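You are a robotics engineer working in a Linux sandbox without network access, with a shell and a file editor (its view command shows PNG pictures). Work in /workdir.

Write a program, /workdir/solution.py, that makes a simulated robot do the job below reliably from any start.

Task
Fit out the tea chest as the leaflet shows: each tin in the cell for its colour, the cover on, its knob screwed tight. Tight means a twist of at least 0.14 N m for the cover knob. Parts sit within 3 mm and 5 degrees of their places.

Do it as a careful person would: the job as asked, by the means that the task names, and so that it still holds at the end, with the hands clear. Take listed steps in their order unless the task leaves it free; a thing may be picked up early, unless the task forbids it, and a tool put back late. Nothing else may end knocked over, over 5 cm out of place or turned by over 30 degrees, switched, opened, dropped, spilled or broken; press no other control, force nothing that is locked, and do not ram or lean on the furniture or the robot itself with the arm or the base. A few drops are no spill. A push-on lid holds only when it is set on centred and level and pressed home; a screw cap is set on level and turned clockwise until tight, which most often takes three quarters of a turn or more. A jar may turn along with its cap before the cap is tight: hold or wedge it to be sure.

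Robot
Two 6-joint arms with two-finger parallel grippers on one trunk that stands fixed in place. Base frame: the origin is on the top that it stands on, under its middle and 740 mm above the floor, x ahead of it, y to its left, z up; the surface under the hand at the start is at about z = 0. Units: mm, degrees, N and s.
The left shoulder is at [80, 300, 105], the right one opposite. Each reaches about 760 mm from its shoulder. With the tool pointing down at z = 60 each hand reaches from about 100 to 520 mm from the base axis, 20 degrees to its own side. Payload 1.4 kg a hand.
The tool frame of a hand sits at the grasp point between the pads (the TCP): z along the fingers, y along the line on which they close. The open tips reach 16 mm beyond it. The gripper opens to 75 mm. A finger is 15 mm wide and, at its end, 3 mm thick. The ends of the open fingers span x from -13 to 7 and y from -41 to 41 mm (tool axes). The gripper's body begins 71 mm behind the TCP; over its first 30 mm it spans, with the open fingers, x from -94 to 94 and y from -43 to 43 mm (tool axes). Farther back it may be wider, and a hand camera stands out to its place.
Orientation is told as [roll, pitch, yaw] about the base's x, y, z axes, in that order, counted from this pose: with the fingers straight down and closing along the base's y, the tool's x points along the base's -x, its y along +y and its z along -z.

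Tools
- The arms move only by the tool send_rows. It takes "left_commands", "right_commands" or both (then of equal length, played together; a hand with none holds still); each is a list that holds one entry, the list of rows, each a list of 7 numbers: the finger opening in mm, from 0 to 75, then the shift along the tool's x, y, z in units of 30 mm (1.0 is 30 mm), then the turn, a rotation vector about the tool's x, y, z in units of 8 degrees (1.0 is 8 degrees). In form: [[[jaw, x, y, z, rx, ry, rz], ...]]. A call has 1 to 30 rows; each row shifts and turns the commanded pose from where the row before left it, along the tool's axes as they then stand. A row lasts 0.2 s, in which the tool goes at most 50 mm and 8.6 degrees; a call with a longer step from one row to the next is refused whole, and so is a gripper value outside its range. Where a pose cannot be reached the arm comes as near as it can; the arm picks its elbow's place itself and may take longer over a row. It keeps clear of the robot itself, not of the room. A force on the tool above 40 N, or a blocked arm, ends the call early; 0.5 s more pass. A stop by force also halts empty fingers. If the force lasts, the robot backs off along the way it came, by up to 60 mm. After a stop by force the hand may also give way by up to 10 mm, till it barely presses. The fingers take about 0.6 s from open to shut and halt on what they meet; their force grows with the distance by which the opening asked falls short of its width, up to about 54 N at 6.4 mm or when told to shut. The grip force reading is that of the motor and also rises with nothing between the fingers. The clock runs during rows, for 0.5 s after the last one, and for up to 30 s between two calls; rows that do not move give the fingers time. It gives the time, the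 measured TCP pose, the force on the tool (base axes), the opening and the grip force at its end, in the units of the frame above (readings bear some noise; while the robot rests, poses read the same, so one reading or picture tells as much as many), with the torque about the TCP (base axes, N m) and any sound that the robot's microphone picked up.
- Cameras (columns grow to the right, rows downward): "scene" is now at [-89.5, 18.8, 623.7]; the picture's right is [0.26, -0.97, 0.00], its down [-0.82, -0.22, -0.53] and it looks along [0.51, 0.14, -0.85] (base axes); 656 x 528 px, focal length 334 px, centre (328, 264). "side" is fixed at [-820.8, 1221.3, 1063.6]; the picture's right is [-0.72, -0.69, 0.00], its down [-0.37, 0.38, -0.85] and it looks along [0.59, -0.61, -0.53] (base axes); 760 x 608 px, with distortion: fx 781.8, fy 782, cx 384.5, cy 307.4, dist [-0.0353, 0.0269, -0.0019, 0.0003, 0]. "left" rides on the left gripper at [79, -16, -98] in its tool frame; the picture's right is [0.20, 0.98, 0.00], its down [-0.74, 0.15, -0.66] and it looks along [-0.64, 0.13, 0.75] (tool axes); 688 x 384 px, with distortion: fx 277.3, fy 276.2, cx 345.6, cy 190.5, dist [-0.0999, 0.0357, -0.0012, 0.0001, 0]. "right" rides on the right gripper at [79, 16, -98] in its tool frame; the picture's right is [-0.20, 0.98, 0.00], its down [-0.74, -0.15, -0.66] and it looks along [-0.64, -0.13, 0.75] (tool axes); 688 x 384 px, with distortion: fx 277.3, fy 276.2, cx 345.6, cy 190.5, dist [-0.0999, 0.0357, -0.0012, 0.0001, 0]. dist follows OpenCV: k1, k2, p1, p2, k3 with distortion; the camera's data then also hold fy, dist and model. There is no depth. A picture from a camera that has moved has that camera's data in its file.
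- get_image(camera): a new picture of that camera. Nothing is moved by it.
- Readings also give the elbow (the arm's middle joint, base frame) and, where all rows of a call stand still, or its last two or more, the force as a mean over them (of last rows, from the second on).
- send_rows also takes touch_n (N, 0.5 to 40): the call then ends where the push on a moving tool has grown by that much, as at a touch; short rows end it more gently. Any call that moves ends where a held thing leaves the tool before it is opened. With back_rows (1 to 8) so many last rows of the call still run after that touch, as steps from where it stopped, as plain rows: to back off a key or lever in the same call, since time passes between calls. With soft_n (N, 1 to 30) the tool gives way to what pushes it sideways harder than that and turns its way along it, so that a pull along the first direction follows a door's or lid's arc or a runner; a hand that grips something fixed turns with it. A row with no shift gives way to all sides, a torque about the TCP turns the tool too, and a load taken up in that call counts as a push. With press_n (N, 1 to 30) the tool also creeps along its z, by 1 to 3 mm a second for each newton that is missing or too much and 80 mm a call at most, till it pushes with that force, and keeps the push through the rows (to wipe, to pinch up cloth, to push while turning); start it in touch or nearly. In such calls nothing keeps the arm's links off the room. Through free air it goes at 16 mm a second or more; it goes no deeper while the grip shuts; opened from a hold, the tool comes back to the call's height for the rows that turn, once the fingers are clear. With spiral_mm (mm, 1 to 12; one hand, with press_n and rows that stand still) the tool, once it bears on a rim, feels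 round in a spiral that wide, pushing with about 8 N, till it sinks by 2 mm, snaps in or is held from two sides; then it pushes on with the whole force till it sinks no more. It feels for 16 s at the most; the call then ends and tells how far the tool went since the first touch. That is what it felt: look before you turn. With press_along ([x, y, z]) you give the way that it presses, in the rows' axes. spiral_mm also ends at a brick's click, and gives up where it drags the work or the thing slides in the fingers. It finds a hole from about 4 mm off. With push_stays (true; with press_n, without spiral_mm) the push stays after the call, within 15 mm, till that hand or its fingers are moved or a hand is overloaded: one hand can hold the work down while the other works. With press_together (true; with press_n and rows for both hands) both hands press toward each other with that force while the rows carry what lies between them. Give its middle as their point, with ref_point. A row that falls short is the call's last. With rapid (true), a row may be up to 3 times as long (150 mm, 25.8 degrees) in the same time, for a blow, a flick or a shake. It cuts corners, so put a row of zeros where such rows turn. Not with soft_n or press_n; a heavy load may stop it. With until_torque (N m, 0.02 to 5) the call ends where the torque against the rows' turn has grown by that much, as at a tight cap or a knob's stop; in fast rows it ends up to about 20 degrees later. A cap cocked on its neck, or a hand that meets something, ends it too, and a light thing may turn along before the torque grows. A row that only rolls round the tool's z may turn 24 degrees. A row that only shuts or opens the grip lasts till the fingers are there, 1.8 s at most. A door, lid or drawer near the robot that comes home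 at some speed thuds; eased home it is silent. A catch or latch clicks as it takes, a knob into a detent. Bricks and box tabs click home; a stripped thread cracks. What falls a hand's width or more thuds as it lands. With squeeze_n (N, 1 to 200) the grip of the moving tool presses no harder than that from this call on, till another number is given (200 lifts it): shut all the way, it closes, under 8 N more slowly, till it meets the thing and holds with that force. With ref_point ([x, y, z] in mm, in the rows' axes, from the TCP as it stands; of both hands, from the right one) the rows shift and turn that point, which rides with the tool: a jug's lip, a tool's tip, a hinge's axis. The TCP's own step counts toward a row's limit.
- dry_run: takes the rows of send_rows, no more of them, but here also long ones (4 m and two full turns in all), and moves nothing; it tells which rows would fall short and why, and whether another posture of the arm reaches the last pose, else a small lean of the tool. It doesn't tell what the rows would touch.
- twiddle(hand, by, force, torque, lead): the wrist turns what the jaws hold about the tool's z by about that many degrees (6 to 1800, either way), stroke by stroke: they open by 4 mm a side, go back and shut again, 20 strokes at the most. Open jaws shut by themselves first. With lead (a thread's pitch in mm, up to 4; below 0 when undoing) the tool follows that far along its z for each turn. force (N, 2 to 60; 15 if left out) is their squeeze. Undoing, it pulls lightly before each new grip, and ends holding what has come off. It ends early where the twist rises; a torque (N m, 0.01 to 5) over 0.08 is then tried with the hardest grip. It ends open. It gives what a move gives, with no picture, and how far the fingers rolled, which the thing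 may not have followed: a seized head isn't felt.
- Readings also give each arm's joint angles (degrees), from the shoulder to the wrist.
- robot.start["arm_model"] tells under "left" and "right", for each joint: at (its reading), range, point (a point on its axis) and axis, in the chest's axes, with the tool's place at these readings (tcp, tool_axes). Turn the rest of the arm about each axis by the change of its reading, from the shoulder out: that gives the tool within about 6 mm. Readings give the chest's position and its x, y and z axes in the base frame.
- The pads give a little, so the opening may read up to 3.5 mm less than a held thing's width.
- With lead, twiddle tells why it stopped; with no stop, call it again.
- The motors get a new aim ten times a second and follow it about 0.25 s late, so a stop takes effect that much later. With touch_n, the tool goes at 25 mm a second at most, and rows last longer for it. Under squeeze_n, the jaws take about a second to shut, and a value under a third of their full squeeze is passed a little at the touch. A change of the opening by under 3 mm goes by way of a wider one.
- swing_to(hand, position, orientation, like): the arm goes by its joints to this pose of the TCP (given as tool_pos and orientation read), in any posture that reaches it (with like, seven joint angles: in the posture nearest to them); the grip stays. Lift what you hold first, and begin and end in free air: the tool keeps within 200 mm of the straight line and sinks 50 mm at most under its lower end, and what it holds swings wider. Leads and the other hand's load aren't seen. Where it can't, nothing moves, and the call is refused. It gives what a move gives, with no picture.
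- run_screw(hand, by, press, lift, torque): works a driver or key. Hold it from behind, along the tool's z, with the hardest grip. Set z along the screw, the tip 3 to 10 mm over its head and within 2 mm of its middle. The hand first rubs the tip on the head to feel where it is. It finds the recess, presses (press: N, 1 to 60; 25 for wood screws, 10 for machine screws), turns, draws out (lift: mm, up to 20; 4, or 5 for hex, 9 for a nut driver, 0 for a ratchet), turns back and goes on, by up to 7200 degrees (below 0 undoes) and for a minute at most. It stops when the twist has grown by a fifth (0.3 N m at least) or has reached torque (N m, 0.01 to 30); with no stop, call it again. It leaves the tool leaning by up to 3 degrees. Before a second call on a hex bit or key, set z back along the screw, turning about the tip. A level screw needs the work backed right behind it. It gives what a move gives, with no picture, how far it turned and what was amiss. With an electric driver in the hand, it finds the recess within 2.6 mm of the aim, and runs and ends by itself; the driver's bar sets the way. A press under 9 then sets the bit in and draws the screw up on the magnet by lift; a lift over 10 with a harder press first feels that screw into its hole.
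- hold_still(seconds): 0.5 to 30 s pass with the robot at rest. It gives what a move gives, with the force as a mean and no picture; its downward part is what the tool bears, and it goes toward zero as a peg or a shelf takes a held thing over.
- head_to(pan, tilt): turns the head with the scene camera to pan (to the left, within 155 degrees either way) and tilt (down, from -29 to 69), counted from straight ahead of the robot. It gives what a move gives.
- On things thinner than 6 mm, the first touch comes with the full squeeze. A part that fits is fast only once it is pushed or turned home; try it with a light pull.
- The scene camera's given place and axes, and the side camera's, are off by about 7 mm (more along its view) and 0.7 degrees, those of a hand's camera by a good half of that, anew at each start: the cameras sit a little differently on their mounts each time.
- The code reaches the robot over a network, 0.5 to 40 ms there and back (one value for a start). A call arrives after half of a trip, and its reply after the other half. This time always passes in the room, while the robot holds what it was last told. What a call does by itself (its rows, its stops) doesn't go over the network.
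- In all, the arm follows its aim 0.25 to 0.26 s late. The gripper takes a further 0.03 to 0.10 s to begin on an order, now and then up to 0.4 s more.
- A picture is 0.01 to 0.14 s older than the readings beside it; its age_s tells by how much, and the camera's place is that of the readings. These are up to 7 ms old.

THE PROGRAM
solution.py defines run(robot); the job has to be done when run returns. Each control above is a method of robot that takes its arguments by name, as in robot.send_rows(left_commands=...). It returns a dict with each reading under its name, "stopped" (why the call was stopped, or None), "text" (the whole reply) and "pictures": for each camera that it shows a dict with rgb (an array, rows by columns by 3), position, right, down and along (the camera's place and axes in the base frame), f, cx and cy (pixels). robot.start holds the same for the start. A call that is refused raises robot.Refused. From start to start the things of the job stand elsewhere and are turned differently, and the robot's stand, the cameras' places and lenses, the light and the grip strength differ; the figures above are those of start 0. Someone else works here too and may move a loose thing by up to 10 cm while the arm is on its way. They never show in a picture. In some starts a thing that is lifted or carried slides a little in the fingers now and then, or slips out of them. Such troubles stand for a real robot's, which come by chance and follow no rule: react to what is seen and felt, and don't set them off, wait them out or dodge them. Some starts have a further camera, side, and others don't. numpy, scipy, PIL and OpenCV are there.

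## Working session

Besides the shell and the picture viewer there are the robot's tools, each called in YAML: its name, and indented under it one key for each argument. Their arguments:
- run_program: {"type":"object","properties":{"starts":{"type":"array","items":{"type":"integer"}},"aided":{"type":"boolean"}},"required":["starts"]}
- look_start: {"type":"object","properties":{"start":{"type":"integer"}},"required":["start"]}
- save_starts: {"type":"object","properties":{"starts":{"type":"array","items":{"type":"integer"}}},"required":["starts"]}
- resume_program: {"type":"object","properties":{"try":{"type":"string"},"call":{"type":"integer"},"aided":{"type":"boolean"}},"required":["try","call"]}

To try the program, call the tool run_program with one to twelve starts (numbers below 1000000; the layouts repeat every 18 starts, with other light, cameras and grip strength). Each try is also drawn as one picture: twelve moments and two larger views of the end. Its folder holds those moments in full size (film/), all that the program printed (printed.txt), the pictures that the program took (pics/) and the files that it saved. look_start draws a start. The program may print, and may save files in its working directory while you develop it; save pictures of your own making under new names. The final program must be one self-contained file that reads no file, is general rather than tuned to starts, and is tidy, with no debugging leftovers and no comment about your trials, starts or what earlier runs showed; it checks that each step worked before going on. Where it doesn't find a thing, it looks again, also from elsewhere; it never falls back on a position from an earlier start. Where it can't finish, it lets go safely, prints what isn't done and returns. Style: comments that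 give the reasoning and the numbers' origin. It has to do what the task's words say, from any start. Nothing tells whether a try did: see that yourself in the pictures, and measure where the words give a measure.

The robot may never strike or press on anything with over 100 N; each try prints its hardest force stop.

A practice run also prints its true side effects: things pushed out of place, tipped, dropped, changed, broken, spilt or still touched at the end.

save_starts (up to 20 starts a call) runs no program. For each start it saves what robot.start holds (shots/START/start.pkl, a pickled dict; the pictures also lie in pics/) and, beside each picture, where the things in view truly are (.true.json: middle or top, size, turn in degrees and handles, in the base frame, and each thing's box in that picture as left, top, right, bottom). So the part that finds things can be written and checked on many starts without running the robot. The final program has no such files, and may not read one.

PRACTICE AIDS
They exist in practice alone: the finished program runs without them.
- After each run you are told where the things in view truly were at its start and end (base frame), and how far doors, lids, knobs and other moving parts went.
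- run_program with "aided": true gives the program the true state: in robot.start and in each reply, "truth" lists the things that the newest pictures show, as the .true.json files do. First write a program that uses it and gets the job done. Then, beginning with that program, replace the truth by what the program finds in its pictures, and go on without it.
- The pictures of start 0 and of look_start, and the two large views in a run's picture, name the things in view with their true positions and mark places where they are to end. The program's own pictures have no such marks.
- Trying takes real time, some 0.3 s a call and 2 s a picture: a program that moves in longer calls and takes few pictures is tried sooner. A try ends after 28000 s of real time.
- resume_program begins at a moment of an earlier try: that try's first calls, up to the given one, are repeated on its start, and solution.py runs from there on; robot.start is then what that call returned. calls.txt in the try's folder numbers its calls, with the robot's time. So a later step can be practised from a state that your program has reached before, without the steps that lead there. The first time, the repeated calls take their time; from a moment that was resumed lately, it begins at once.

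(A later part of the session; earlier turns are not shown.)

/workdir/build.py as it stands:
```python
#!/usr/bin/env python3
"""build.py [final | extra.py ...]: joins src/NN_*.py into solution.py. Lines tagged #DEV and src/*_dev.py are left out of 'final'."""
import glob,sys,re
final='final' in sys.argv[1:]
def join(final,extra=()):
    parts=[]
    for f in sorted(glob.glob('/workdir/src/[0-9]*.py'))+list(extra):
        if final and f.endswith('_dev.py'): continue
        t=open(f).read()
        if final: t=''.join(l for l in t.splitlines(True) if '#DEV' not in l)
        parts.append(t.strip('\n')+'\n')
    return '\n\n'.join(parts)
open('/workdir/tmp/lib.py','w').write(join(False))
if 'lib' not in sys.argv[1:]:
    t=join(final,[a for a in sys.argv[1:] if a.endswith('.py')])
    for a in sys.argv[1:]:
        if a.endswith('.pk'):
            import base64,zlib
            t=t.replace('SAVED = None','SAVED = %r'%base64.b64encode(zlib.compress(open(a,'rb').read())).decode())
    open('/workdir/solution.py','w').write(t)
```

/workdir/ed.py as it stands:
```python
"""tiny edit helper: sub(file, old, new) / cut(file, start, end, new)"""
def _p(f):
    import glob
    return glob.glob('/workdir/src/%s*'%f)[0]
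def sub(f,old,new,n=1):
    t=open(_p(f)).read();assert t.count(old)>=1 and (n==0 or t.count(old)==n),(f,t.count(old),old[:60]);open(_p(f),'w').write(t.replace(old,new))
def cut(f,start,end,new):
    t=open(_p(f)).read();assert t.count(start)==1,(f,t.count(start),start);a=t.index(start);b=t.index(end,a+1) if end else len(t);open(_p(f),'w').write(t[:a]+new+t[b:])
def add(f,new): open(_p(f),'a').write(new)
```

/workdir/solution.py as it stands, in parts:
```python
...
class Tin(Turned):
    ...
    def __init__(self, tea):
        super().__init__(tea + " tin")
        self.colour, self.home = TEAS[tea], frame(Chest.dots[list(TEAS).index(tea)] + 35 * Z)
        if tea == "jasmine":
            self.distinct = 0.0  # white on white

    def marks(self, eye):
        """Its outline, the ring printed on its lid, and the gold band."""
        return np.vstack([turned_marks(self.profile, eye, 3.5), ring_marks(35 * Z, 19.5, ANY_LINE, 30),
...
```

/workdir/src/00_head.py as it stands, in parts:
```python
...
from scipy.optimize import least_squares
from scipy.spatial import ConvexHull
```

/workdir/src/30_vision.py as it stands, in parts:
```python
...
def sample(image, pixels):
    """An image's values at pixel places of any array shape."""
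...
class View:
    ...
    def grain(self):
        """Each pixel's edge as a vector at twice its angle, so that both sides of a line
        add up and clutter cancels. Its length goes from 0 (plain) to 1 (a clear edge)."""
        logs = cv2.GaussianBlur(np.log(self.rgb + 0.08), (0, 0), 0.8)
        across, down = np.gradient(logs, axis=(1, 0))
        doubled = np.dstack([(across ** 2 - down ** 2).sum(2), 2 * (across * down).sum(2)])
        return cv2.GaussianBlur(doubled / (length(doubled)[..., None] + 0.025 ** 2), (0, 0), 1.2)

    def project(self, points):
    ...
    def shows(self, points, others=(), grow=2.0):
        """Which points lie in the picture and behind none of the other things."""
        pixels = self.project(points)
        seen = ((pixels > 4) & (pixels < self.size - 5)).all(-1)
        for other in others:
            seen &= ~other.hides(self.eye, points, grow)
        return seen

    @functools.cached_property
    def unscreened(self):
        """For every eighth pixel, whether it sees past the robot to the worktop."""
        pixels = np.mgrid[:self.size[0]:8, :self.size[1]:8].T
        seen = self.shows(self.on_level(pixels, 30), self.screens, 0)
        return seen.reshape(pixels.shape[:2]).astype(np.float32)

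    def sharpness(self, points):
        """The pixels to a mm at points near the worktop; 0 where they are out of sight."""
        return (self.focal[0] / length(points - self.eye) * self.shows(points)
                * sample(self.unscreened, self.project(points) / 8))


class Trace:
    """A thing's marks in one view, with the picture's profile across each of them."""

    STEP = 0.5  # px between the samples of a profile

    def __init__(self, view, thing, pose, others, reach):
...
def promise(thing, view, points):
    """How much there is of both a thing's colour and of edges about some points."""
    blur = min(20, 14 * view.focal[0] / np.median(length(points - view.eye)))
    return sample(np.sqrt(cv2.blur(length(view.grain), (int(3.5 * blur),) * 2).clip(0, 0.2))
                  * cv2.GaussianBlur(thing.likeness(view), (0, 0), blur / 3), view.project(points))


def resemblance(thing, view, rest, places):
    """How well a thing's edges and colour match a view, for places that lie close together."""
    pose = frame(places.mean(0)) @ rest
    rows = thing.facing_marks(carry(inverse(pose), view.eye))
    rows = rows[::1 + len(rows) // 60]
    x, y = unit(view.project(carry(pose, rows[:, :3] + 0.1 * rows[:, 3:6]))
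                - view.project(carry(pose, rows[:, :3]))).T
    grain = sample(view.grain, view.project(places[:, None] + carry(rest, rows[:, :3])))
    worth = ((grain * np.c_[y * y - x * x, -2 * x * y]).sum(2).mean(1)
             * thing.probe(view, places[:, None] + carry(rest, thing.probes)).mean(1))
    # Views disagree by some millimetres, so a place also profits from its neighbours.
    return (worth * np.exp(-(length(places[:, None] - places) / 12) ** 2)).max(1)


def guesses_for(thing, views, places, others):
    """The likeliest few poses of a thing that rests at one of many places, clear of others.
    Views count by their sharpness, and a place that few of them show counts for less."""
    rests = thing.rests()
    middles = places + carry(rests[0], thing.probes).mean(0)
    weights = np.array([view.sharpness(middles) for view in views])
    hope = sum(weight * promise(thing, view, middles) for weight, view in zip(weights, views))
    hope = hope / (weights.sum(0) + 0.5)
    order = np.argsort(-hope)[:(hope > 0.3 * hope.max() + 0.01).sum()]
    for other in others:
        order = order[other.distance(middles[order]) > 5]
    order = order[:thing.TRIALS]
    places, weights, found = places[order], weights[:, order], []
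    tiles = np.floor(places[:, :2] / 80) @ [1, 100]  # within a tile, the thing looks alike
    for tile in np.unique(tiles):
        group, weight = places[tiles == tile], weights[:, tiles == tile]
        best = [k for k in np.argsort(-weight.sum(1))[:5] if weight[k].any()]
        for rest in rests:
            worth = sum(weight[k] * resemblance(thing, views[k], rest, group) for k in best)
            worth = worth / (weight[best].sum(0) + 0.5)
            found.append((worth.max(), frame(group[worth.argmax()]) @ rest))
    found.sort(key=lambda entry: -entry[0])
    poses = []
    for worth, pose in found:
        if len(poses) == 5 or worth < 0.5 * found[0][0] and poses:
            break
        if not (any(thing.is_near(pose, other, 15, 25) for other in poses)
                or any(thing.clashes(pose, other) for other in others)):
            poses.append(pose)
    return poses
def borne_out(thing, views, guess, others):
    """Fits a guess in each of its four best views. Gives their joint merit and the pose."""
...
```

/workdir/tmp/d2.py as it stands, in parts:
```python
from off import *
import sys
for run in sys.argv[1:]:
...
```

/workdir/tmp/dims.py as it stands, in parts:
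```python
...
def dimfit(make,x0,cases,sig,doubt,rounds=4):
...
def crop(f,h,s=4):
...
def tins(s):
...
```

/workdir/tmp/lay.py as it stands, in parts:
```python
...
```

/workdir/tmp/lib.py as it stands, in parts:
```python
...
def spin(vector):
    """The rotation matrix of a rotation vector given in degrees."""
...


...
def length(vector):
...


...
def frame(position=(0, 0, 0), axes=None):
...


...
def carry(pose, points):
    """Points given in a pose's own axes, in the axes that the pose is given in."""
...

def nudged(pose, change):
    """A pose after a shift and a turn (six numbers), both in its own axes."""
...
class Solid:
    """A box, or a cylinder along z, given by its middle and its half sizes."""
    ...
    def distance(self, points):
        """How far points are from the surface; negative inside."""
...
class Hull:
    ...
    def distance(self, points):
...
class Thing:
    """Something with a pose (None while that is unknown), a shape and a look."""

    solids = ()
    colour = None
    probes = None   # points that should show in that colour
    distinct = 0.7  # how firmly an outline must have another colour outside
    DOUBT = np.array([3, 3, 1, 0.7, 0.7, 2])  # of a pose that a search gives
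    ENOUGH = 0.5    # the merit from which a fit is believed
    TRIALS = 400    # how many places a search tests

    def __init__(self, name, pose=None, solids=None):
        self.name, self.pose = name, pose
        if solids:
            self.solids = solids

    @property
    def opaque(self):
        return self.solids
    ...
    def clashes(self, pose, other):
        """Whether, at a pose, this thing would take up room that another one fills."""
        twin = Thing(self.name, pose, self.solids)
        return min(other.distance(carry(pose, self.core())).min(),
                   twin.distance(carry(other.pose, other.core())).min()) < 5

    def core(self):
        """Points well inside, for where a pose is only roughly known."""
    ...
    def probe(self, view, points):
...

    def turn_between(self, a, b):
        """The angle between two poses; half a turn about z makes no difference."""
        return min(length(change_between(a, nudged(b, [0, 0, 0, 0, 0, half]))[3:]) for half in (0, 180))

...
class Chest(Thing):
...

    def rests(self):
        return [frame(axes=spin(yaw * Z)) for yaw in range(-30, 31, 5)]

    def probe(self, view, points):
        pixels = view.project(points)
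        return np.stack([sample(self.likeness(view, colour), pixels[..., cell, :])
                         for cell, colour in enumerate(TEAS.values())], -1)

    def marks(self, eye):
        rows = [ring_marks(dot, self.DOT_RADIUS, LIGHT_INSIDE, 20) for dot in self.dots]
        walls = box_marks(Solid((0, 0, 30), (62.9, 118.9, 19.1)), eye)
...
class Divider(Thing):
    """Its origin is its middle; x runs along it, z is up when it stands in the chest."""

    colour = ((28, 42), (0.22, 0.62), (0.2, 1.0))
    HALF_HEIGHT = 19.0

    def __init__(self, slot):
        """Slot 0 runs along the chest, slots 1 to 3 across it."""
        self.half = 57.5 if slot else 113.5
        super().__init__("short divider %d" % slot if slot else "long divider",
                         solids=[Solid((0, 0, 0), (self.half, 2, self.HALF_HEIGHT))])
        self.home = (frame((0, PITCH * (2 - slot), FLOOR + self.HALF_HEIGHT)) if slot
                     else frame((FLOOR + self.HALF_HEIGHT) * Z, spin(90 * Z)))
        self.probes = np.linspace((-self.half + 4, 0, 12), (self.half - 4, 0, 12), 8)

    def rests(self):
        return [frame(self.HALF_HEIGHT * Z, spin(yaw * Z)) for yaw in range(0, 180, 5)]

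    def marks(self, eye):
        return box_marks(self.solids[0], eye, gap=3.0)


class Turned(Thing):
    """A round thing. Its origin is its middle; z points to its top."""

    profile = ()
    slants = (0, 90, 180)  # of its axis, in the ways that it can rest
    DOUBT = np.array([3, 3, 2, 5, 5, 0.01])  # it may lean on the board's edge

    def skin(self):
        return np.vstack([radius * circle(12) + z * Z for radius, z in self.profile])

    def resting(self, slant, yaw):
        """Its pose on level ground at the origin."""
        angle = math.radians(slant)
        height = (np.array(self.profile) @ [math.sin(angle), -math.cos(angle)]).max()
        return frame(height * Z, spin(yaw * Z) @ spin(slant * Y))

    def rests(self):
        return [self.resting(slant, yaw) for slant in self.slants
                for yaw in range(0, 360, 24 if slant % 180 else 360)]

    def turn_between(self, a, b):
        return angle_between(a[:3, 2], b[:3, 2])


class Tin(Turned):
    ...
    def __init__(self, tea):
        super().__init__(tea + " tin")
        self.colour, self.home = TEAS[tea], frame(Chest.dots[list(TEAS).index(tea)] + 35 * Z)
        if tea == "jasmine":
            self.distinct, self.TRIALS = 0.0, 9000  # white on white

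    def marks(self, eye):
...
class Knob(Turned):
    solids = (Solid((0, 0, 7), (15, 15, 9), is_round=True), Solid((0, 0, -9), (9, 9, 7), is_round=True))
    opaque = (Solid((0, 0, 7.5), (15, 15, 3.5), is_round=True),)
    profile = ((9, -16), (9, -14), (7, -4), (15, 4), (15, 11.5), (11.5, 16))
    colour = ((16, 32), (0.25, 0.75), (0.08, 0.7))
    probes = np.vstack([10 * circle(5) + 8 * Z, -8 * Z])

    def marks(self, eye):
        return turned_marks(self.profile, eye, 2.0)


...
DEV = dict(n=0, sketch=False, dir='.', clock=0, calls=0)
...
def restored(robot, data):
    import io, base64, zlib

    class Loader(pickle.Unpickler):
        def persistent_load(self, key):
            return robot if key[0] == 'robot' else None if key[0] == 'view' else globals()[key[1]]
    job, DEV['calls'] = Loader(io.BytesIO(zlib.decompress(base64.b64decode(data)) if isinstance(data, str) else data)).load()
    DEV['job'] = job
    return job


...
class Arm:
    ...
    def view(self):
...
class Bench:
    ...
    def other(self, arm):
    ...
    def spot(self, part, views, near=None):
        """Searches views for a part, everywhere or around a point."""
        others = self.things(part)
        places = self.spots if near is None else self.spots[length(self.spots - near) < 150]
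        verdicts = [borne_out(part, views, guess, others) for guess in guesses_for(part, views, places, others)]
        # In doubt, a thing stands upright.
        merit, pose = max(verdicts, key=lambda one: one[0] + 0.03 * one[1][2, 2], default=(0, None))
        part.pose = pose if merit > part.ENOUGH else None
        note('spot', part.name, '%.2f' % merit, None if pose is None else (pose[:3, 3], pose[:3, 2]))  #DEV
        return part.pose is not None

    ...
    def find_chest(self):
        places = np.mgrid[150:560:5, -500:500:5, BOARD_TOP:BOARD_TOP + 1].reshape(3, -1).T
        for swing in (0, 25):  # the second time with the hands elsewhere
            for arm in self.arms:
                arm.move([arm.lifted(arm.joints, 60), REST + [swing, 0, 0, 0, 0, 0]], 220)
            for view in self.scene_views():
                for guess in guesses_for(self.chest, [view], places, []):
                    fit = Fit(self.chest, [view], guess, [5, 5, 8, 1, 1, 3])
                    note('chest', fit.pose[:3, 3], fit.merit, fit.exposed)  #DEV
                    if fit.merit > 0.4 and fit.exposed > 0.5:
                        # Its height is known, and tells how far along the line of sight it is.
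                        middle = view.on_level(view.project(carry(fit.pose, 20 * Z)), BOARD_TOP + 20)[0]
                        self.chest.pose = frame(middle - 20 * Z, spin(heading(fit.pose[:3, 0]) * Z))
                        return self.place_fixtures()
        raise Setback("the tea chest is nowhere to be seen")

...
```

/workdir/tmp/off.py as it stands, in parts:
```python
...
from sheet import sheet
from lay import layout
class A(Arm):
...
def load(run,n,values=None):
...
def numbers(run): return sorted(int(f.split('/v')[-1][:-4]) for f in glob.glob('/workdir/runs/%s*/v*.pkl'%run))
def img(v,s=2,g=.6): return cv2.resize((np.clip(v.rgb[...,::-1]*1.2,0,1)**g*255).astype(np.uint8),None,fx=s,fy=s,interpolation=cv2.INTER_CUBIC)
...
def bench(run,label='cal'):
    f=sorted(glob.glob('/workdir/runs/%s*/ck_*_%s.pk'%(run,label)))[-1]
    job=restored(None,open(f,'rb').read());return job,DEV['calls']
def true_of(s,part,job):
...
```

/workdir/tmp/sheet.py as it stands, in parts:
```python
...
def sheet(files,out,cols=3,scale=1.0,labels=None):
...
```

```bash
cd /workdir/tmp; for s in 0 5; do grep -E "short|jasm|knob|assam" o010_start$s/log.txt | cut -c7-170 | sed 's/  */ /g'; done;  grep -E "jasm|assam" o010_start[28]/log.txt -h| cut -c7-170 | sed 's/  */ /g'; python3 - <<'E'
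from off import *
ims=[]
for s in (0,2,5,8):
    run='010_start%d'%s;job,c=bench(run);N=numbers(run)[1:]
    V=[load(run,n,{a.side:a.calibration.values for a in job.arms}) for n in N]
    for p in (job.tins[4],job.knob,job.dividers[1]):
        t=true_of(s,p,job)[0][0];w=np.array([v.sharpness(t[None])[0] for v in V])
        for k in np.argsort(-w)[:4]:
            v=V[k];c=v.project(t);h=int(55*max(w[k],.4))
            im=cv2.getRectSubPix(img(v,1,.9),(2*h,2*h),tuple(c));ims.append(cv2.resize(im,(130,130),interpolation=cv2.INTER_CUBIC))
sheet(ims,'s.jpg',12,1,['']*99)
E
```

```text
 borne short divider 1 [470. 278. 27.] 0 [29 18 11 13] [0.93 0.89 0.88 0.87] [0.48 0.41 0.58 0. ] -> 0.34
 borne short divider 1 [471. 226. 27.] 0 [19 14 29 15] [0.93 0.9 0.88 0.85] [0.64 0.75 0.82 0. ] -> 0.52
 borne short divider 1 [472. 158. 27.] 0 [11 19 14 29] [0.85 0.83 0.83 0.8 ] [0.56 0.45 0.69 0.48] -> 0.50
 spot short divider 1 0.52 (array([475.13, 225.5 , 27.98]), array([0.03, 0. , 1. ]))
 borne short divider 2 [466. 282. 27.] 0 [29 18 11 13] [0.95 0.9 0.88 0.87] [0.29 0.25 0.35 0.05] -> 0.22
 spot short divider 2 0.22 (array([476.45, 280.66, 27.68]), array([-0., 0., 1.]))
 borne short divider 3 [466. 282. 27.] 0 [29 18 11 13] [0.95 0.9 0.88 0.87] [0.29 0.25 0.35 0.05] -> 0.22
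 spot short divider 3 0.22 (array([476.45, 280.66, 27.68]), array([-0., 0., 1.]))
 borne jasmine tin [439. 246. 32.] 90 [12 19 11 14] [0.99 0.98 0.95 0.91] [0.24 0.41 0.35 0.33] -> 0.31
 borne jasmine tin [439. 234. 32.] 90 [12 19 11 14] [0.98 0.96 0.96 0.93] [0.21 0.28 0.36 0.38] -> 0.29
 borne jasmine tin [439. 250. 32.] 90 [12 19 11 14] [0.99 0.98 0.94 0.91] [0.19 0.33 0.36 0.4 ] -> 0.29
 borne jasmine tin [531. 263. 24.] 90 [19 12 15 11] [0.78 0.76 0.66 0.62] [0.28 0.45 0.23 0.49] -> 0.33
 borne jasmine tin [519. 263. 32.] 90 [19 13 12 15] [0.9 0.79 0.79 0.76] [0.3 0.31 0.32 0.17] -> 0.26
 spot jasmine tin 0.33 (array([532.59, 259.4 , 22.41]), array([ 0.55, 0.82, -0.14]))
 borne assam tin [213. 8. 43.] 0 [ 7 25 6 5] [1.04 1.01 1. 1. ] [0.86 0.82 0.85 0.82] -> 0.78
 borne assam tin [213. 8. 43.] 180 [ 7 25 6 5] [1.04 1.01 1. 1. ] [0.69 0.82 0.76 0.7 ] -> 0.69
 borne assam tin [201. 4. 24.] 90 [25 7 6 5] [0.96 0.95 0.93 0.92] [0.18 0.47 0.43 0.41] -> 0.34
 borne assam tin [205. -4. 24.] 90 [25 7 6 5] [0.98 0.96 0.93 0.93] [0.15 0.43 0.26 0.32] -> 0.27
 borne assam tin [ 83. 239. 24.] 90 [13 5 3 6] [0.73 0.54 0.54 0.52] [0.37 0.5 0.5 0.49] -> 0.41
 spot assam tin 0.78 (array([210.84, 7.04, 42.53]), array([ 0. , -0.01, 1. ]))
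 spot knob 0.00 None
 borne short divider 1 [339. 322. 27.] 0 [10 29 11 27] [0.97 0.96 0.91 0.74] [0.95 0.96 0.68 0.72] -> 0.77
 borne short divider 1 [295. 321. 27.] 0 [10 27 11 14] [0.93 0.75 0.71 0.66] [0.98 0.83 0.99 0.8 ] -> 0.82
 borne short divider 1 [475. 28. 27.] 0 [18 27 17 16] [0.92 0.9 0.85 0.79] [0.89 0.81 0.83 0.79] -> 0.76
 borne short divider 1 [474. 80. 27.] 0 [27 8 11 17] [0.89 0.84 0.82 0.8 ] [0.62 0.69 0.72 0.68] -> 0.62
 borne short divider 1 [476. -28. 27.] 0 [27 18 4 14] [0.88 0.81 0.8 0.78] [0.64 0.54 0. 0.63] -> 0.42
 spot short divider 1 0.82 (array([295.75, 322.84, 26.78]), array([0., 0., 1.]))
 borne short divider 2 [339. 322. 27.] 0 [10 29 11 27] [0.97 0.96 0.91 0.74] [0.95 0.96 0.68 0.72] -> 0.77
 borne short divider 2 [247. 321. 27.] 0 [27 10 14 0] [0.75 0.72 0.67 0.54] [0.26 0.73 0.73 0.62] -> 0.52
 borne short divider 2 [475. 28. 27.] 0 [18 27 17 16] [0.92 0.9 0.85 0.79] [0.89 0.81 0.83 0.79] -> 0.76
 borne short divider 2 [474. 80. 27.] 0 [27 8 11 17] [0.89 0.84 0.82 0.8 ] [0.62 0.69 0.72 0.68] -> 0.62
 borne short divider 2 [476. -28. 27.] 0 [27 18 4 14] [0.88 0.81 0.8 0.78] [0.64 0.54 0. 0.63] -> 0.42
 spot short divider 2 0.77 (array([341.34, 323. , 25.91]), array([-0.01, 0. , 1. ]))
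 borne short divider 3 [247. 317. 27.] 0 [27 10 14 0] [0.75 0.73 0.68 0.54] [0.23 0.73 0.68 0.52] -> 0.48
 borne short divider 3 [475. 28. 27.] 0 [18 27 17 16] [0.92 0.9 0.85 0.79] [0.89 0.81 0.83 0.79] -> 0.76
 borne short divider 3 [474. 80. 27.] 0 [27 8 11 17] [0.89 0.84 0.82 0.8 ] [0.62 0.69 0.72 0.68] -> 0.62
 borne short divider 3 [476. -28. 27.] 0 [27 18 4 14] [0.88 0.81 0.8 0.78] [0.64 0.54 0. 0.63] -> 0.42
 spot short divider 3 0.76 (array([478.52, 27.83, 28.32]), array([0.04, 0. , 1. ]))
 borne jasmine tin [519. 69. 32.] 90 [ 8 4 17 18] [0.72 0.7 0.64 0.61] [0.35 0.16 0.47 0.6 ] -> 0.34
 borne jasmine tin [531. 69. 24.] 90 [ 4 17 27 11] [0.54 0.53 0.5 0.48] [0.09 0.35 0.31 0.29] -> 0.22
 borne jasmine tin [540. -63. 35.] 0 [ 4 18 19 27] [0.54 0.52 0.49 0.49] [0.32 0.3 0.34 0.32] -> 0.28
 borne jasmine tin [532. -39. 24.] 90 [27 18 4 17] [0.61 0.59 0.58 0.55] [0.34 0.48 0.27 0.48] -> 0.35
 borne jasmine tin [ 493. -132. 32.] 90 [25 4 23 14] [0.81 0.76 0.73 0.72] [0.33 0.23 0.39 0.3 ] -> 0.28
 spot jasmine tin 0.35 (array([532.29, -38.46, 22.84]), array([0.72, 0.68, 0.09]))
 borne assam tin [ 465. -356. 43.] 0 [25 23 13 19] [0.87 0.87 0.53 0.52] [0.82 0.76 0.86 0.81] -> 0.73
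 borne assam tin [ 461. -352. 43.] 180 [25 23 13 19] [0.89 0.88 0.54 0.53] [0.82 0.81 0.82 0.9 ] -> 0.75
 spot assam tin 0.73 (array([ 463.38, -353.81, 42.81]), array([-0.06, 0.03, 1. ]))
 spot knob 0.00 None
 borne jasmine tin [ 527. -159. 24.] 90 [27 4 7 8] [0.84 0.76 0.73 0.7 ] [0.3 0.42 0.3 0.35] -> 0.31
 borne jasmine tin [219. 45. 32.] 90 [13 18 15 11] [1.06 1.03 1.02 0.98] [0.45 0.01 0.15 0.23] -> 0.20
 borne jasmine tin [ 527. -155. 24.] 90 [27 4 8 2] [0.8 0.71 0.69 0.66] [0.3 0.28 0.32 0.24] -> 0.26
 borne jasmine tin [ 527. -147. 24.] 90 [27 4 2 7] [0.68 0.66 0.64 0.63] [0.38 0.21 0.36 0.36] -> 0.29
 borne jasmine tin [ 527. -239. 24.] 90 [ 9 27 1 7] [0.66 0.64 0.56 0.56] [0.26 0.38 0.41 0.31] -> 0.30
 spot jasmine tin 0.31 (array([ 527.02, -158.15, 21.99]), array([0.37, 0.93, 0. ]))
 borne assam tin [ 415. -451. 43.] 0 [25 9 8 7] [1.04 0.79 0.67 0.61] [0.8 0.83 0.91 0.92] -> 0.78
 borne assam tin [ 411. -447. 43.] 180 [25 9 8 7] [1.06 0.8 0.67 0.61] [0.72 0.7 0.89 0.8 ] -> 0.70
 spot assam tin 0.78 (array([ 414.01, -452.07, 42.37]), array([ 0., -0., 1.]))
 borne jasmine tin [522. -64. 24.] 90 [ 7 26 2 6] [0.89 0.87 0.78 0.61] [0.42 0.3 0.36 0.62] -> 0.37
 borne jasmine tin [ 502. -180. 32.] 90 [26 13 14 6] [0.85 0.75 0.58 0.58] [0.49 0.45 0.52 0.4 ] -> 0.42
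 borne jasmine tin [194. -88. 35.] 180 [ 5 19 3 27] [1.18 0.97 0.96 0.95] [0.34 0.71 0.57 0.7 ] -> 0.53
 borne jasmine tin [190. -84. 24.] 90 [ 5 27 19 16] [1.14 0.93 0.93 0.9 ] [0.17 0.47 0.25 0.28] -> 0.26
 borne jasmine tin [506. 12. 32.] 90 [ 7 8 26 2] [0.81 0.8 0.67 0.65] [0.45 0.5 0.51 0.47] -> 0.44
 spot jasmine tin 0.53 (array([187.94, -86.56, 35.6 ]), array([ 0.01, -0.1 , -1. ]))
 borne assam tin [ 189. -652. 24.] 90 [ 5 16 14 10] [0.4 0.36 0.34 0.34] [0.77 0.72 0.63 0.66] -> 0.58
 borne assam tin [ 189. -652. 24.] 90 [ 5 16 14 10] [0.4 0.36 0.34 0.34] [0.62 0.83 0.64 0.77] -> 0.59
 borne assam tin [ 125. -651. 24.] 90 [ 5 11 14 16] [0.4 0.34 0.34 0.34] [0.63 0.63 0.73 0.48] -> 0.51
 borne assam tin [ 121. -651. 24.] 90 [ 5 11 14 13] [0.4 0.34 0.34 0.33] [0.63 0.67 0.79 0.77] -> 0.58
 spot assam tin 0.59 (array([ 188.35, -653.01, 31.66]), array([-0.91, -0.41, -0.12]))
```

View /workdir/tmp/s.jpg

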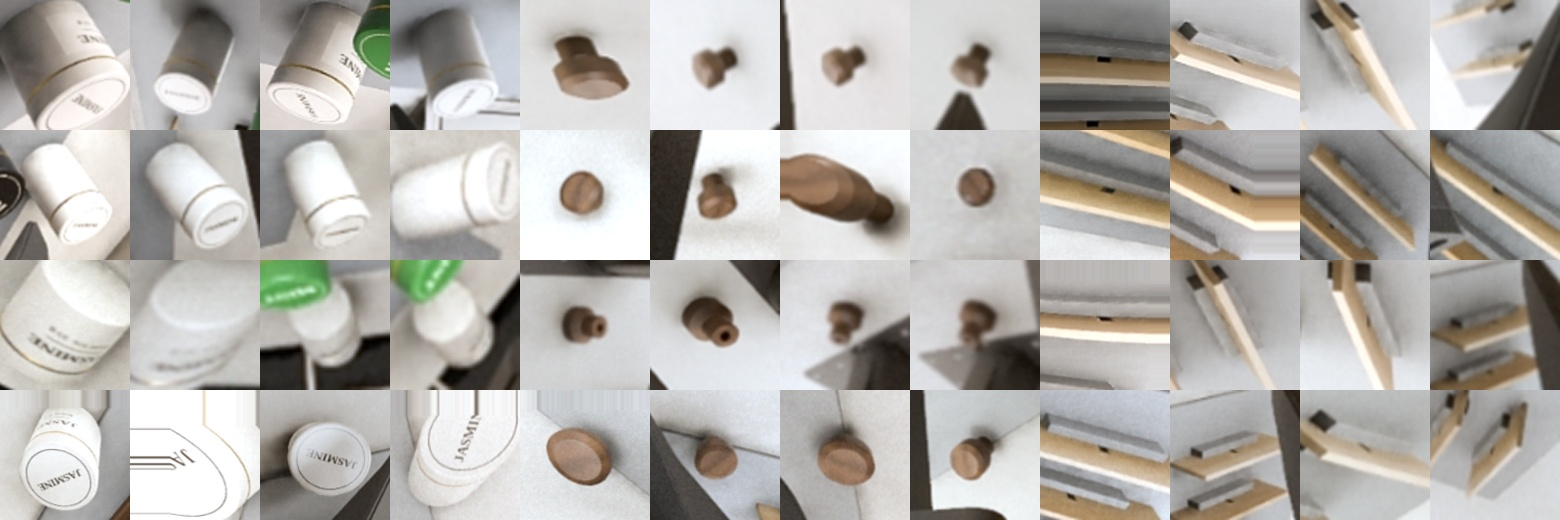

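```bash
cd /workdir && python3 - <<'E'
from ed import *
cut('30','    worth = ((grain * np.c_','def guesses_for','''    return ((grain * np.c_[y * y - x * x, -2 * x * y]).sum(2).mean(1)
            * thing.probe(view, places[:, None] + carry(rest, thing.probes)).mean(1))


''')
sub('30','def guesses_for(thing, views, places, others):','def guesses_for(thing, views, rests, places, others=()):')
cut('30','    rests = thing.rests()\n    middles','    found.sort(','''    for other in others:
        places = places[other.distance(places + 10 * Z) > 12]
    middles = places + carry(rests[0], thing.probes).mean(0)
    weights = np.array([view.sharpness(middles) for view in views])
    hope = sum(weight * promise(thing, view, middles) for weight, view in zip(weights, views))
    hope = hope / (weights.sum(0) + 0.5)
    numbers = np.floor(places[:, :2] / 80) @ [1, 100]  # within a tile, the thing looks alike
    tiles = sorted((np.flatnonzero(numbers == number) for number in np.unique(numbers[hope > 0.01])),
                   key=lambda tile: -hope[tile].max())
    found = []
    for tile in tiles[:thing.TILES]:
        tile = tile[hope[tile] > 0.4 * hope[tile].max()]
        group, weight = places[tile], weights[:, tile]
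        best = [k for k in np.argsort(-weight.sum(1))[:6] if weight[k].any()]
        # Views disagree by some millimetres, so a place also profits from its neighbours.
        gaps, neighbours = KDTree(group).query(group, range(1, min(len(group), 13) + 1))
        for rest in rests:
            worth = sum(weight[k] * (resemblance(thing, views[k], rest, group)[neighbours]
                                     * np.exp(-(gaps / 10) ** 2)).max(1) for k in best)
            worth = worth / (weight[best].sum(0) + 0.5)
            found.append((worth.max(), frame(group[worth.argmax()]) @ rest))
''')
sub('00',"import ConvexHull","import ConvexHull, KDTree")
sub('30',"+ 0.025 ** 2)","+ 0.015 ** 2)")
sub('30',"        return (self.focal[0] / length(points - self.eye) * self.shows(points)\n","        pixels = self.project(points)\n        border = np.clip(np.minimum(pixels, self.size - pixels).min(-1) / 30, 0, 1)\n        return (self.focal[0] / length(points - self.eye) * border\n")
sub('30',"sample(self.unscreened, self.project(points) / 8)","sample(self.unscreened, pixels / 8)")
sub('40',"    TRIALS = 400    # how many places a search tests\n","    TILES = 8       # how many patches of the worktop a search tests\n")
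sub('40',"            self.distinct, self.TRIALS = 0.0, 9000  # white on white\n","            self.distinct = 0.0  # white on white\n        if self.colour[0] is None:\n            self.TILES = 200  # black and white are everywhere\n")
sub('40',"other.core())).min()) < 5","other.core())).min()) < 12")
cut('40','    def rests(self):\n        return [self.resting','    def turn_between(self, a, b):\n        return angle','''    def rests(self):
        return [self.resting(0, 0)]

    def upsets(self):
        return [self.resting(90, yaw) for yaw in range(0, 360, 24)] + [self.resting(180, 0)]

    def lookalikes(self, pose):
        return [nudged(pose, [0, 0, 0, 180, 0, 0])]

''')
sub('40',"    slants = (0, 90, 180)  # of its axis, in the ways that it can rest\n","")
sub('40','''    def turn_between(self, a, b):
        """The angle''','''    def upsets(self):
        """The poses in which it can rest at the origin, other than upright."""
        return []

    def lookalikes(self, pose):
        """Poses that a search may mistake for this one."""
        return []

    def turn_between(self, a, b):
        """The angle''')
sub('40','''        self.probes = np.linspace((-self.half + 4, 0, 12), (self.half - 4, 0, 12), 8)
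''','''        self.probes = np.linspace((-self.half + 4, 0, 12), (self.half - 4, 0, 12), 8)
        self.rails = [Solid((0, 6 * s, -12), (0.6 * self.half, 3, 7)) for s in (1, -1)]  # while in its rack

    @property
    def opaque(self):
        return [*self.solids, *self.rails]
''')
sub('40',"    HALF_HEIGHT = 19.0\n","    HALF_HEIGHT = 19.0\n    TILES = 16\n")
sub('60',"guesses_for(self.chest, [view], places, [])","guesses_for(self.chest, [view], self.chest.rests(), places)",2)
cut('60',"        verdicts = [borne_out","        part.pose = pose if","""        merit, pose = 0, None
        for rests in (part.rests(), part.upsets()):
            if rests and merit < 0.7:
                verdicts = [borne_out(part, views, guess, others)
                            for guess in guesses_for(part, views, rests, places, others)]
                merit, pose = max([(merit, pose), *verdicts], key=lambda verdict: verdict[0])
""")
E
./build.py lib; cd tmp; export OMP_NUM_THREADS=1; python3 - <<'E'
from dims import *
cases=[]
for s in (0,2,5,8):
    run='010_start%d'%s;job,c=bench(run);N=numbers(run)[1:]
    V=[load(run,n,{a.side:a.calibration.values for a in job.arms}) for n in N];V=[v for v in V if 'side' in v.d]
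    t=true_of(s,job.knob,job)[0];w=np.array([v.sharpness(t[0][None])[0] for v in V])
    cases+=[(V[k],frame(t[0],spin(t[1]*X)),[],0) for k in np.argsort(-w)[:4]]
def mk(x,a):
    k=Knob('k');k.profile=((x[0],-16),(x[1],x[2]),(x[3],x[4]),(x[3],x[5]),(x[6],16));return k
x,F=dimfit(mk,[7.5,7,-3,15,5,12,11.5],cases,1.5,[3,3,1,.5,.5,.01],5)
sheet([crop(f,30,3) for f in F],'s.jpg',8,1)
E
time (python3 d2.py 010_start0 010_start2 > a.txt & python3 d2.py 010_start5 010_start8 > b.txt; wait); cat a.txt b.txt
```

```text
[ 8.68  9.58 -4.3  14.87  2.28 12.95 11.22] 0.690325561517845 [0.84, 0.96, 0.99, 0.95, 1.0, 0.84, 0.77, 0.94, 0.97, 0.97, 0.9, 0.88, 0.78, 0.82, 0.91]
[ 8.81  9.53 -4.47 14.89  1.82 12.81 10.55] 0.31786767427155027 [1.0, 1.0, 1.0, 1.0, 1.0, 0.98, 0.94, 1.0, 1.0, 1.0, 0.94, 0.95, 0.89, 0.92, 0.98]
[ 8.82  9.49 -4.33 14.9   1.79 12.75 10.39] 0.28228436590108963 [1.0, 1.0, 1.0, 1.0, 1.0, 0.98, 0.94, 1.0, 1.0, 1.0, 0.95, 0.96, 0.89, 0.92, 0.98]
[ 8.82  9.53 -4.18 14.9   1.77 12.76 10.38] 0.2779387030491088 [1.0, 1.0, 1.0, 1.0, 1.0, 0.98, 0.94, 1.0, 1.0, 1.0, 0.94, 0.96, 0.89, 0.92, 0.98]
[ 8.82  9.56 -4.12 14.9   1.8  12.76 10.4 ] 0.27564187527864187 [1.0, 1.0, 1.0, 1.0, 1.0, 0.98, 0.94, 1.0, 1.0, 1.0, 0.94, 0.96, 0.89, 0.92, 0.98]Traceback (most recent call last):
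  File "/workdir/tmp/d2.py", line 13, in <module>
    if job.spot(p,V):
       ~~~~~~~~^^^^^
  File "/workdir/tmp/lib.py", line 1452, in spot
    for guess in guesses_for(part, views, rests, places, others)]
                 ~~~~~~~~~~~^^^^^^^^^^^^^^^^^^^^^^^^^^^^^^^^^^^^
  File "/workdir/tmp/lib.py", line 576, in guesses_for
    worth = sum(weight[k] * (resemblance(thing, views[k], rest, group)[neighbours]
                             * np.exp(-(gaps / 10) ** 2)).max(1) for k in best)
  File "/workdir/tmp/lib.py", line 576, in <genexpr>
    worth = sum(weight[k] * (resemblance(thing, views[k], rest, group)[neighbours]
                             ~~~~~~~~~~~^^^^^^^^^^^^^^^^^^^^^^^^^^^^^^
  File "/workdir/tmp/lib.py", line 547, in resemblance
    rows = thing.facing_marks(carry(inverse(pose), view.eye))
  File "/workdir/tmp/lib.py", line 682, in facing_marks
    for solid in self.opaque:
                 ^^^^^^^^^^^
  File "/workdir/tmp/lib.py", line 767, in opaque
    return [*self.solids, *self.rails]
                           ^^^^^^^^^^
AttributeError: 'Divider' object has no attribute 'rails'
Traceback (most recent call last):
  File "/workdir/tmp/d2.py", line 13, in <module>
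    if job.spot(p,V):
       ~~~~~~~~^^^^^
  File "/workdir/tmp/lib.py", line 1452, in spot
    for guess in guesses_for(part, views, rests, places, others)]
                 ~~~~~~~~~~~^^^^^^^^^^^^^^^^^^^^^^^^^^^^^^^^^^^^
  File "/workdir/tmp/lib.py", line 576, in guesses_for
    worth = sum(weight[k] * (resemblance(thing, views[k], rest, group)[neighbours]
  File "/workdir/tmp/lib.py", line 576, in <genexpr>
    worth = sum(weight[k] * (resemblance(thing, views[k], rest, group)[neighbours]
                             ~~~~~~~~~~~^^^^^^^^^^^^^^^^^^^^^^^^^^^^^^
  File "/workdir/tmp/lib.py", line 547, in resemblance
    rows = thing.facing_marks(carry(inverse(pose), view.eye))
  File "/workdir/tmp/lib.py", line 682, in facing_marks
    for solid in self.opaque:
                 ^^^^^^^^^^^
  File "/workdir/tmp/lib.py", line 767, in opaque
    return [*self.solids, *self.rails]
                           ^^^^^^^^^^
AttributeError: 'Divider' object has no attribute 'rails'

real	0m4.430s
user	0m7.992s
sys	0m0.738s
```

View /workdir/tmp/s.jpg

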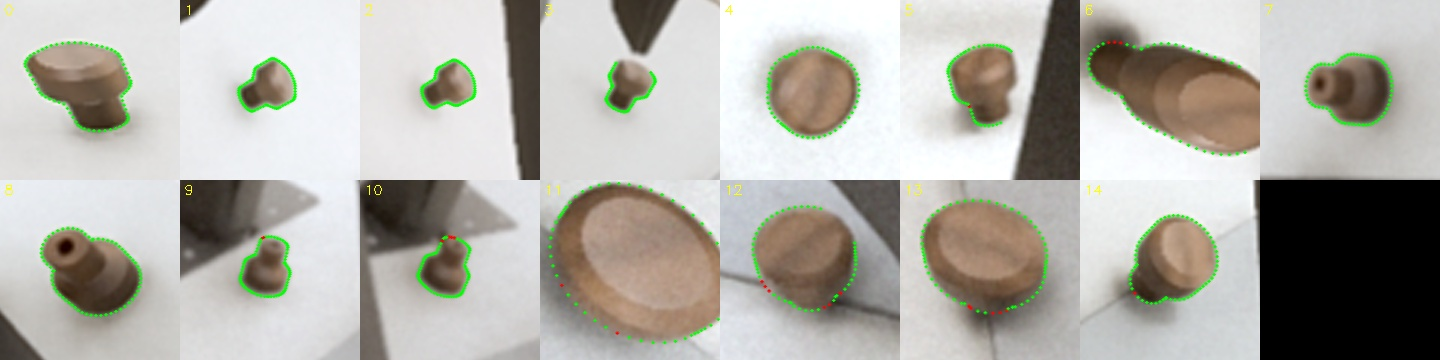

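```bash
cd /workdir && python3 - <<'E'
from ed import *
sub('40',"((9, -16), (9, -14), (7, -4), (15, 4), (15, 11.5), (11.5, 16))","((8.9, -16), (9.3, -4.2), (14.9, 1.8), (14.9, 12.8), (10.4, 16))")
sub('45',"""    DEV['job'] = job
""","""    fresh = globals().get('Job', Bench)(robot)
    job.__class__ = fresh.__class__
    for a, b in zip([job, *job.arms, *job.parts], [fresh, *fresh.arms, *fresh.parts]):
        for k, v in b.__dict__.items():
            if k not in a.__dict__ or k in ('home', 'probes', 'colour', 'solids'):
                a.__dict__[k] = v
    job.views = []
    DEV['job'] = job
""")
sub('40','''    def lookalikes(self, pose):
        """Poses that a search may mistake for this one."""
        return []

''','')
sub('40','''    def lookalikes(self, pose):
        return [nudged(pose, [0, 0, 0, 180, 0, 0])]

''','')
E
sed -i "s/restored(None,/restored(Fake(int(run.split('start')[1])%18),/; s/^from lay import layout/from lay import layout\nfrom fake import Fake/" tmp/off.py
./build.py lib; cd tmp; export OMP_NUM_THREADS=1;time (python3 d2.py 010_start0 010_start2 > a.txt & python3 d2.py 010_start5 010_start8 > b.txt; wait); cat a.txt b.txt; for s in 0 2 5 8; do grep spot o010_start$s/log.txt | grep -oE " [01]\.[0-9]+ (\(|N)" | tr -d '(\n'; echo; done
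```

```text
010_start0 32 93s long  [ 0  0 -2] t2/0 7s | short divider 1 NOT FOUND | short divider 2 NOT FOUND | short divider 3 NOT FOUND | break [1 0 0] t0/0 3s | ginge [-1  1 -1] t13/14 4s | lemon [ 0 -2  0] t0/0 2s | mint  [ 0  1 -1] t0/0 1s | earl  [ 1 -4 -1] t178/0 3s | berry [ 0  0 -1] t0/0 1s | cover [0 0 0] t0/0 6s | jasmi [ 0  2 -2] t2/0 46s | assam [0 0 0] t0/0 2s | knob [ 0  2 -1] t0/0 1s
010_start2 32 100s long  [ 0  1 -1] t0/0 8s | short [ 0  0 -1] t0/0 6s | short [ 0  0 -1] t0/0 6s | short [ 0  0 -1] t0/0 5s | break [ 0  0 -1] t0/0 1s | ginge [ 0 -2 -2] t0/0 1s | lemon [-2  0 -3] t88/90 6s | mint  [ 0 -1 -2] t0/0 2s | earl  [ 1  2 -1] t90/90 7s | berry [0 1 0] t179/0 5s | cover [-1 -1 -1] t0/0 7s | jasmi [ 1 -1 -2] t0/0 42s | assam [ 0  1 -1] t0/0 2s | knob [1 0 0] t1/0 1s
010_start5 31 93s long  [ 0  0 -2] t1/0 6s | short [ 0 -1  0] t0/0 4s | short [-2 -2 -1] t0/0 4s | short [-1 -6 -1] t0/0 4s | break [ 0  0 -1] t0/0 1s | ginge [ 0  0 -2] t0/0 3s | lemon [ 1 -1 -1] t0/0 3s | mint  [0 0 0] t0/0 1s | earl  [ 0  0 -2] t0/0 1s | berry [ 0 -1 -1] t179/0 5s | cover [0 1 1] t0/0 8s | jasmi [ 1  1 -3] t90/90 44s | assam [-2  1  0] t4/0 3s | knob [1 0 0] t177/180 6s
010_start8 30 51s long  [-1 -1 -1] t1/0 8s | short [-1 -2 -1] t0/0 5s | short [-1 -3 -1] t1/0 5s | short [ 0 -4 -1] t0/0 5s | break [ 0 -2 -2] t0/0 2s | ginge [ 0 -1 -1] t0/0 1s | lemon [ 0 -1 -1] t0/0 1s | mint  [ 1 -3 -3] t86/90 4s | earl  [ 1 -2 -3] t87/90 4s | berry [ 0 -1  0] t0/0 2s | cover [ 0 -1 -1] t2/3 6s | jasmi [ 1  0 -3] t12/13 4s | assam [0 0 0] t0/0 2s | knob [0 0 0] t1/0 1s
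 0.88  0.13  0.13  0.13  0.58  0.65  0.77  0.70  0.73  0.71  0.81  0.66  0.78  0.87 
 0.86  0.87  0.84  0.63  0.74  0.77  0.61  0.80  0.73  0.69  0.82  0.63  0.78  0.87 
 0.82  0.82  0.73  0.53  0.75  0.70  0.70  0.70  0.74  0.71  0.81  0.72  0.73  0.88 
 0.78  0.80  0.73  0.73  0.71  0.74  0.83  0.66  0.76  0.71  0.62  0.79  0.70  0.86 
real	3m14.832s
user	5m35.523s
sys	0m2.096s
```

```bash
cd /workdir/tmp; grep "short divider 1" o010_start0/log.txt | sed 's/  */ /g'; python3 - <<'E'
from off import *
run='010_start0';s=0;job,c=bench(run);N=numbers(run)[1:]
V=[load(run,n,{a.side:a.calibration.values for a in job.arms}) for n in N]
p=job.dividers[1]
for t in true_of(s,p,job):
    t=t[0];w=np.array([v.sharpness(t[None]+12*Z)[0] for v in V]);K=np.argsort(-w)[:7]
    print(t,K,w[K]);print(' promise',np.array([promise(p,V[k],t[None]+12*Z)[0] for k in K]))
    print(' res',np.array([resemblance(p,V[k],p.rests()[18],t[None]-19*Z)[0] for k in K]))
    print(' hsv',[np.median(sample(V[k].hsv,V[k].project(carry(frame(t,spin(90*Z)),p.probes))),0) for k in K])
sheet([img(V[k],1,.9) for k in K[:6]],'s.jpg',3,.7)
E
```

```text
[69 0] borne short divider 1 [673. 804. 19.] 0 [29 16 7 3] [0.44 0.31 0.31 0.31] [0.46 0.03 0.03 0.03] -> 0.13
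[69 0] borne short divider 1 [381. 797. 19.] 0 [31 30 15 8] [0.69 0.52 0.37 0.34] [0.03 0.06 0.27 0.29] -> 0.11
[69 0] borne short divider 1 [441. 802. 19.] 0 [31 10 30 15] [0.64 0.42 0.39 0.36] [0.02 0. 0. 0. ] -> 0.01
[69 0] borne short divider 1 [637. 804. 19.] 0 [29 10 16 7] [0.45 0.33 0.32 0.32] [0.05 0.44 0. 0.01] -> 0.10
[69 0] borne short divider 1 [589. 799. 19.] 0 [29 10 15 16] [0.48 0.38 0.35 0.33] [0.06 0. 0.05 0. ] -> 0.03
[69 0] spot short divider 1 0.13 (array([671.42, 803.86, 18.45]), array([-0. , 0.01, 1. ]))
[248.09 522.18  27.  ] [30 10 11  7  9  3  5] [1.01 0.77 0.64 0.5  0.49 0.49 0.49]
 promise [0.4  0.22 0.17 0.12 0.   0.03 0.02]
 res [0.65 0.36 0.17 0.03 0.03 0.04 0.04]
 hsv [array([34.28,  0.4 ,  0.42], dtype=float32), array([29.89,  0.16,  0.76], dtype=float32), array([32.51,  0.12,  0.8 ], dtype=float32), array([30.96,  0.1 ,  0.77], dtype=float32), array([31.42,  0.07,  0.73], dtype=float32), array([36.05,  0.09,  0.77], dtype=float32), array([37.17,  0.08,  0.78], dtype=float32)]
[293.09 522.61  27.  ] [30 10 11 16  0  7  8] [0.87 0.74 0.64 0.59 0.5  0.5  0.5 ]
 promise [0.44 0.38 0.14 0.43 0.36 0.06 0.17]
 res [0.59 0.71 0.35 0.72 0.56 0.05 0.13]
 hsv [array([33.05,  0.57,  0.3 ], dtype=float32), array([31.07,  0.33,  0.59], dtype=float32), array([31.53,  0.17,  0.79], dtype=float32), array([29.99,  0.36,  0.62], dtype=float32), array([29.85,  0.3 ,  0.68], dtype=float32), array([30.37,  0.11,  0.75], dtype=float32), array([30.08,  0.16,  0.68], dtype=float32)]
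[338.09 523.04  27.  ] [10 11 16 15 30  7  8] [0.71 0.64 0.57 0.55 0.54 0.5  0.5 ]
 promise [0.39 0.2  0.45 0.08 0.45 0.02 0.02]
 res [0.74 0.37 0.7  0.16 0.41 0.06 0.05]
 hsv [array([31.18,  0.37,  0.57], dtype=float32), array([31.32,  0.17,  0.78], dtype=float32), array([30.67,  0.39,  0.6 ], dtype=float32), array([29.32,  0.14,  0.71], dtype=float32), array([33.11,  0.52,  0.38], dtype=float32), array([30.43,  0.1 ,  0.72], dtype=float32), array([27.85,  0.1 ,  0.68], dtype=float32)]
```

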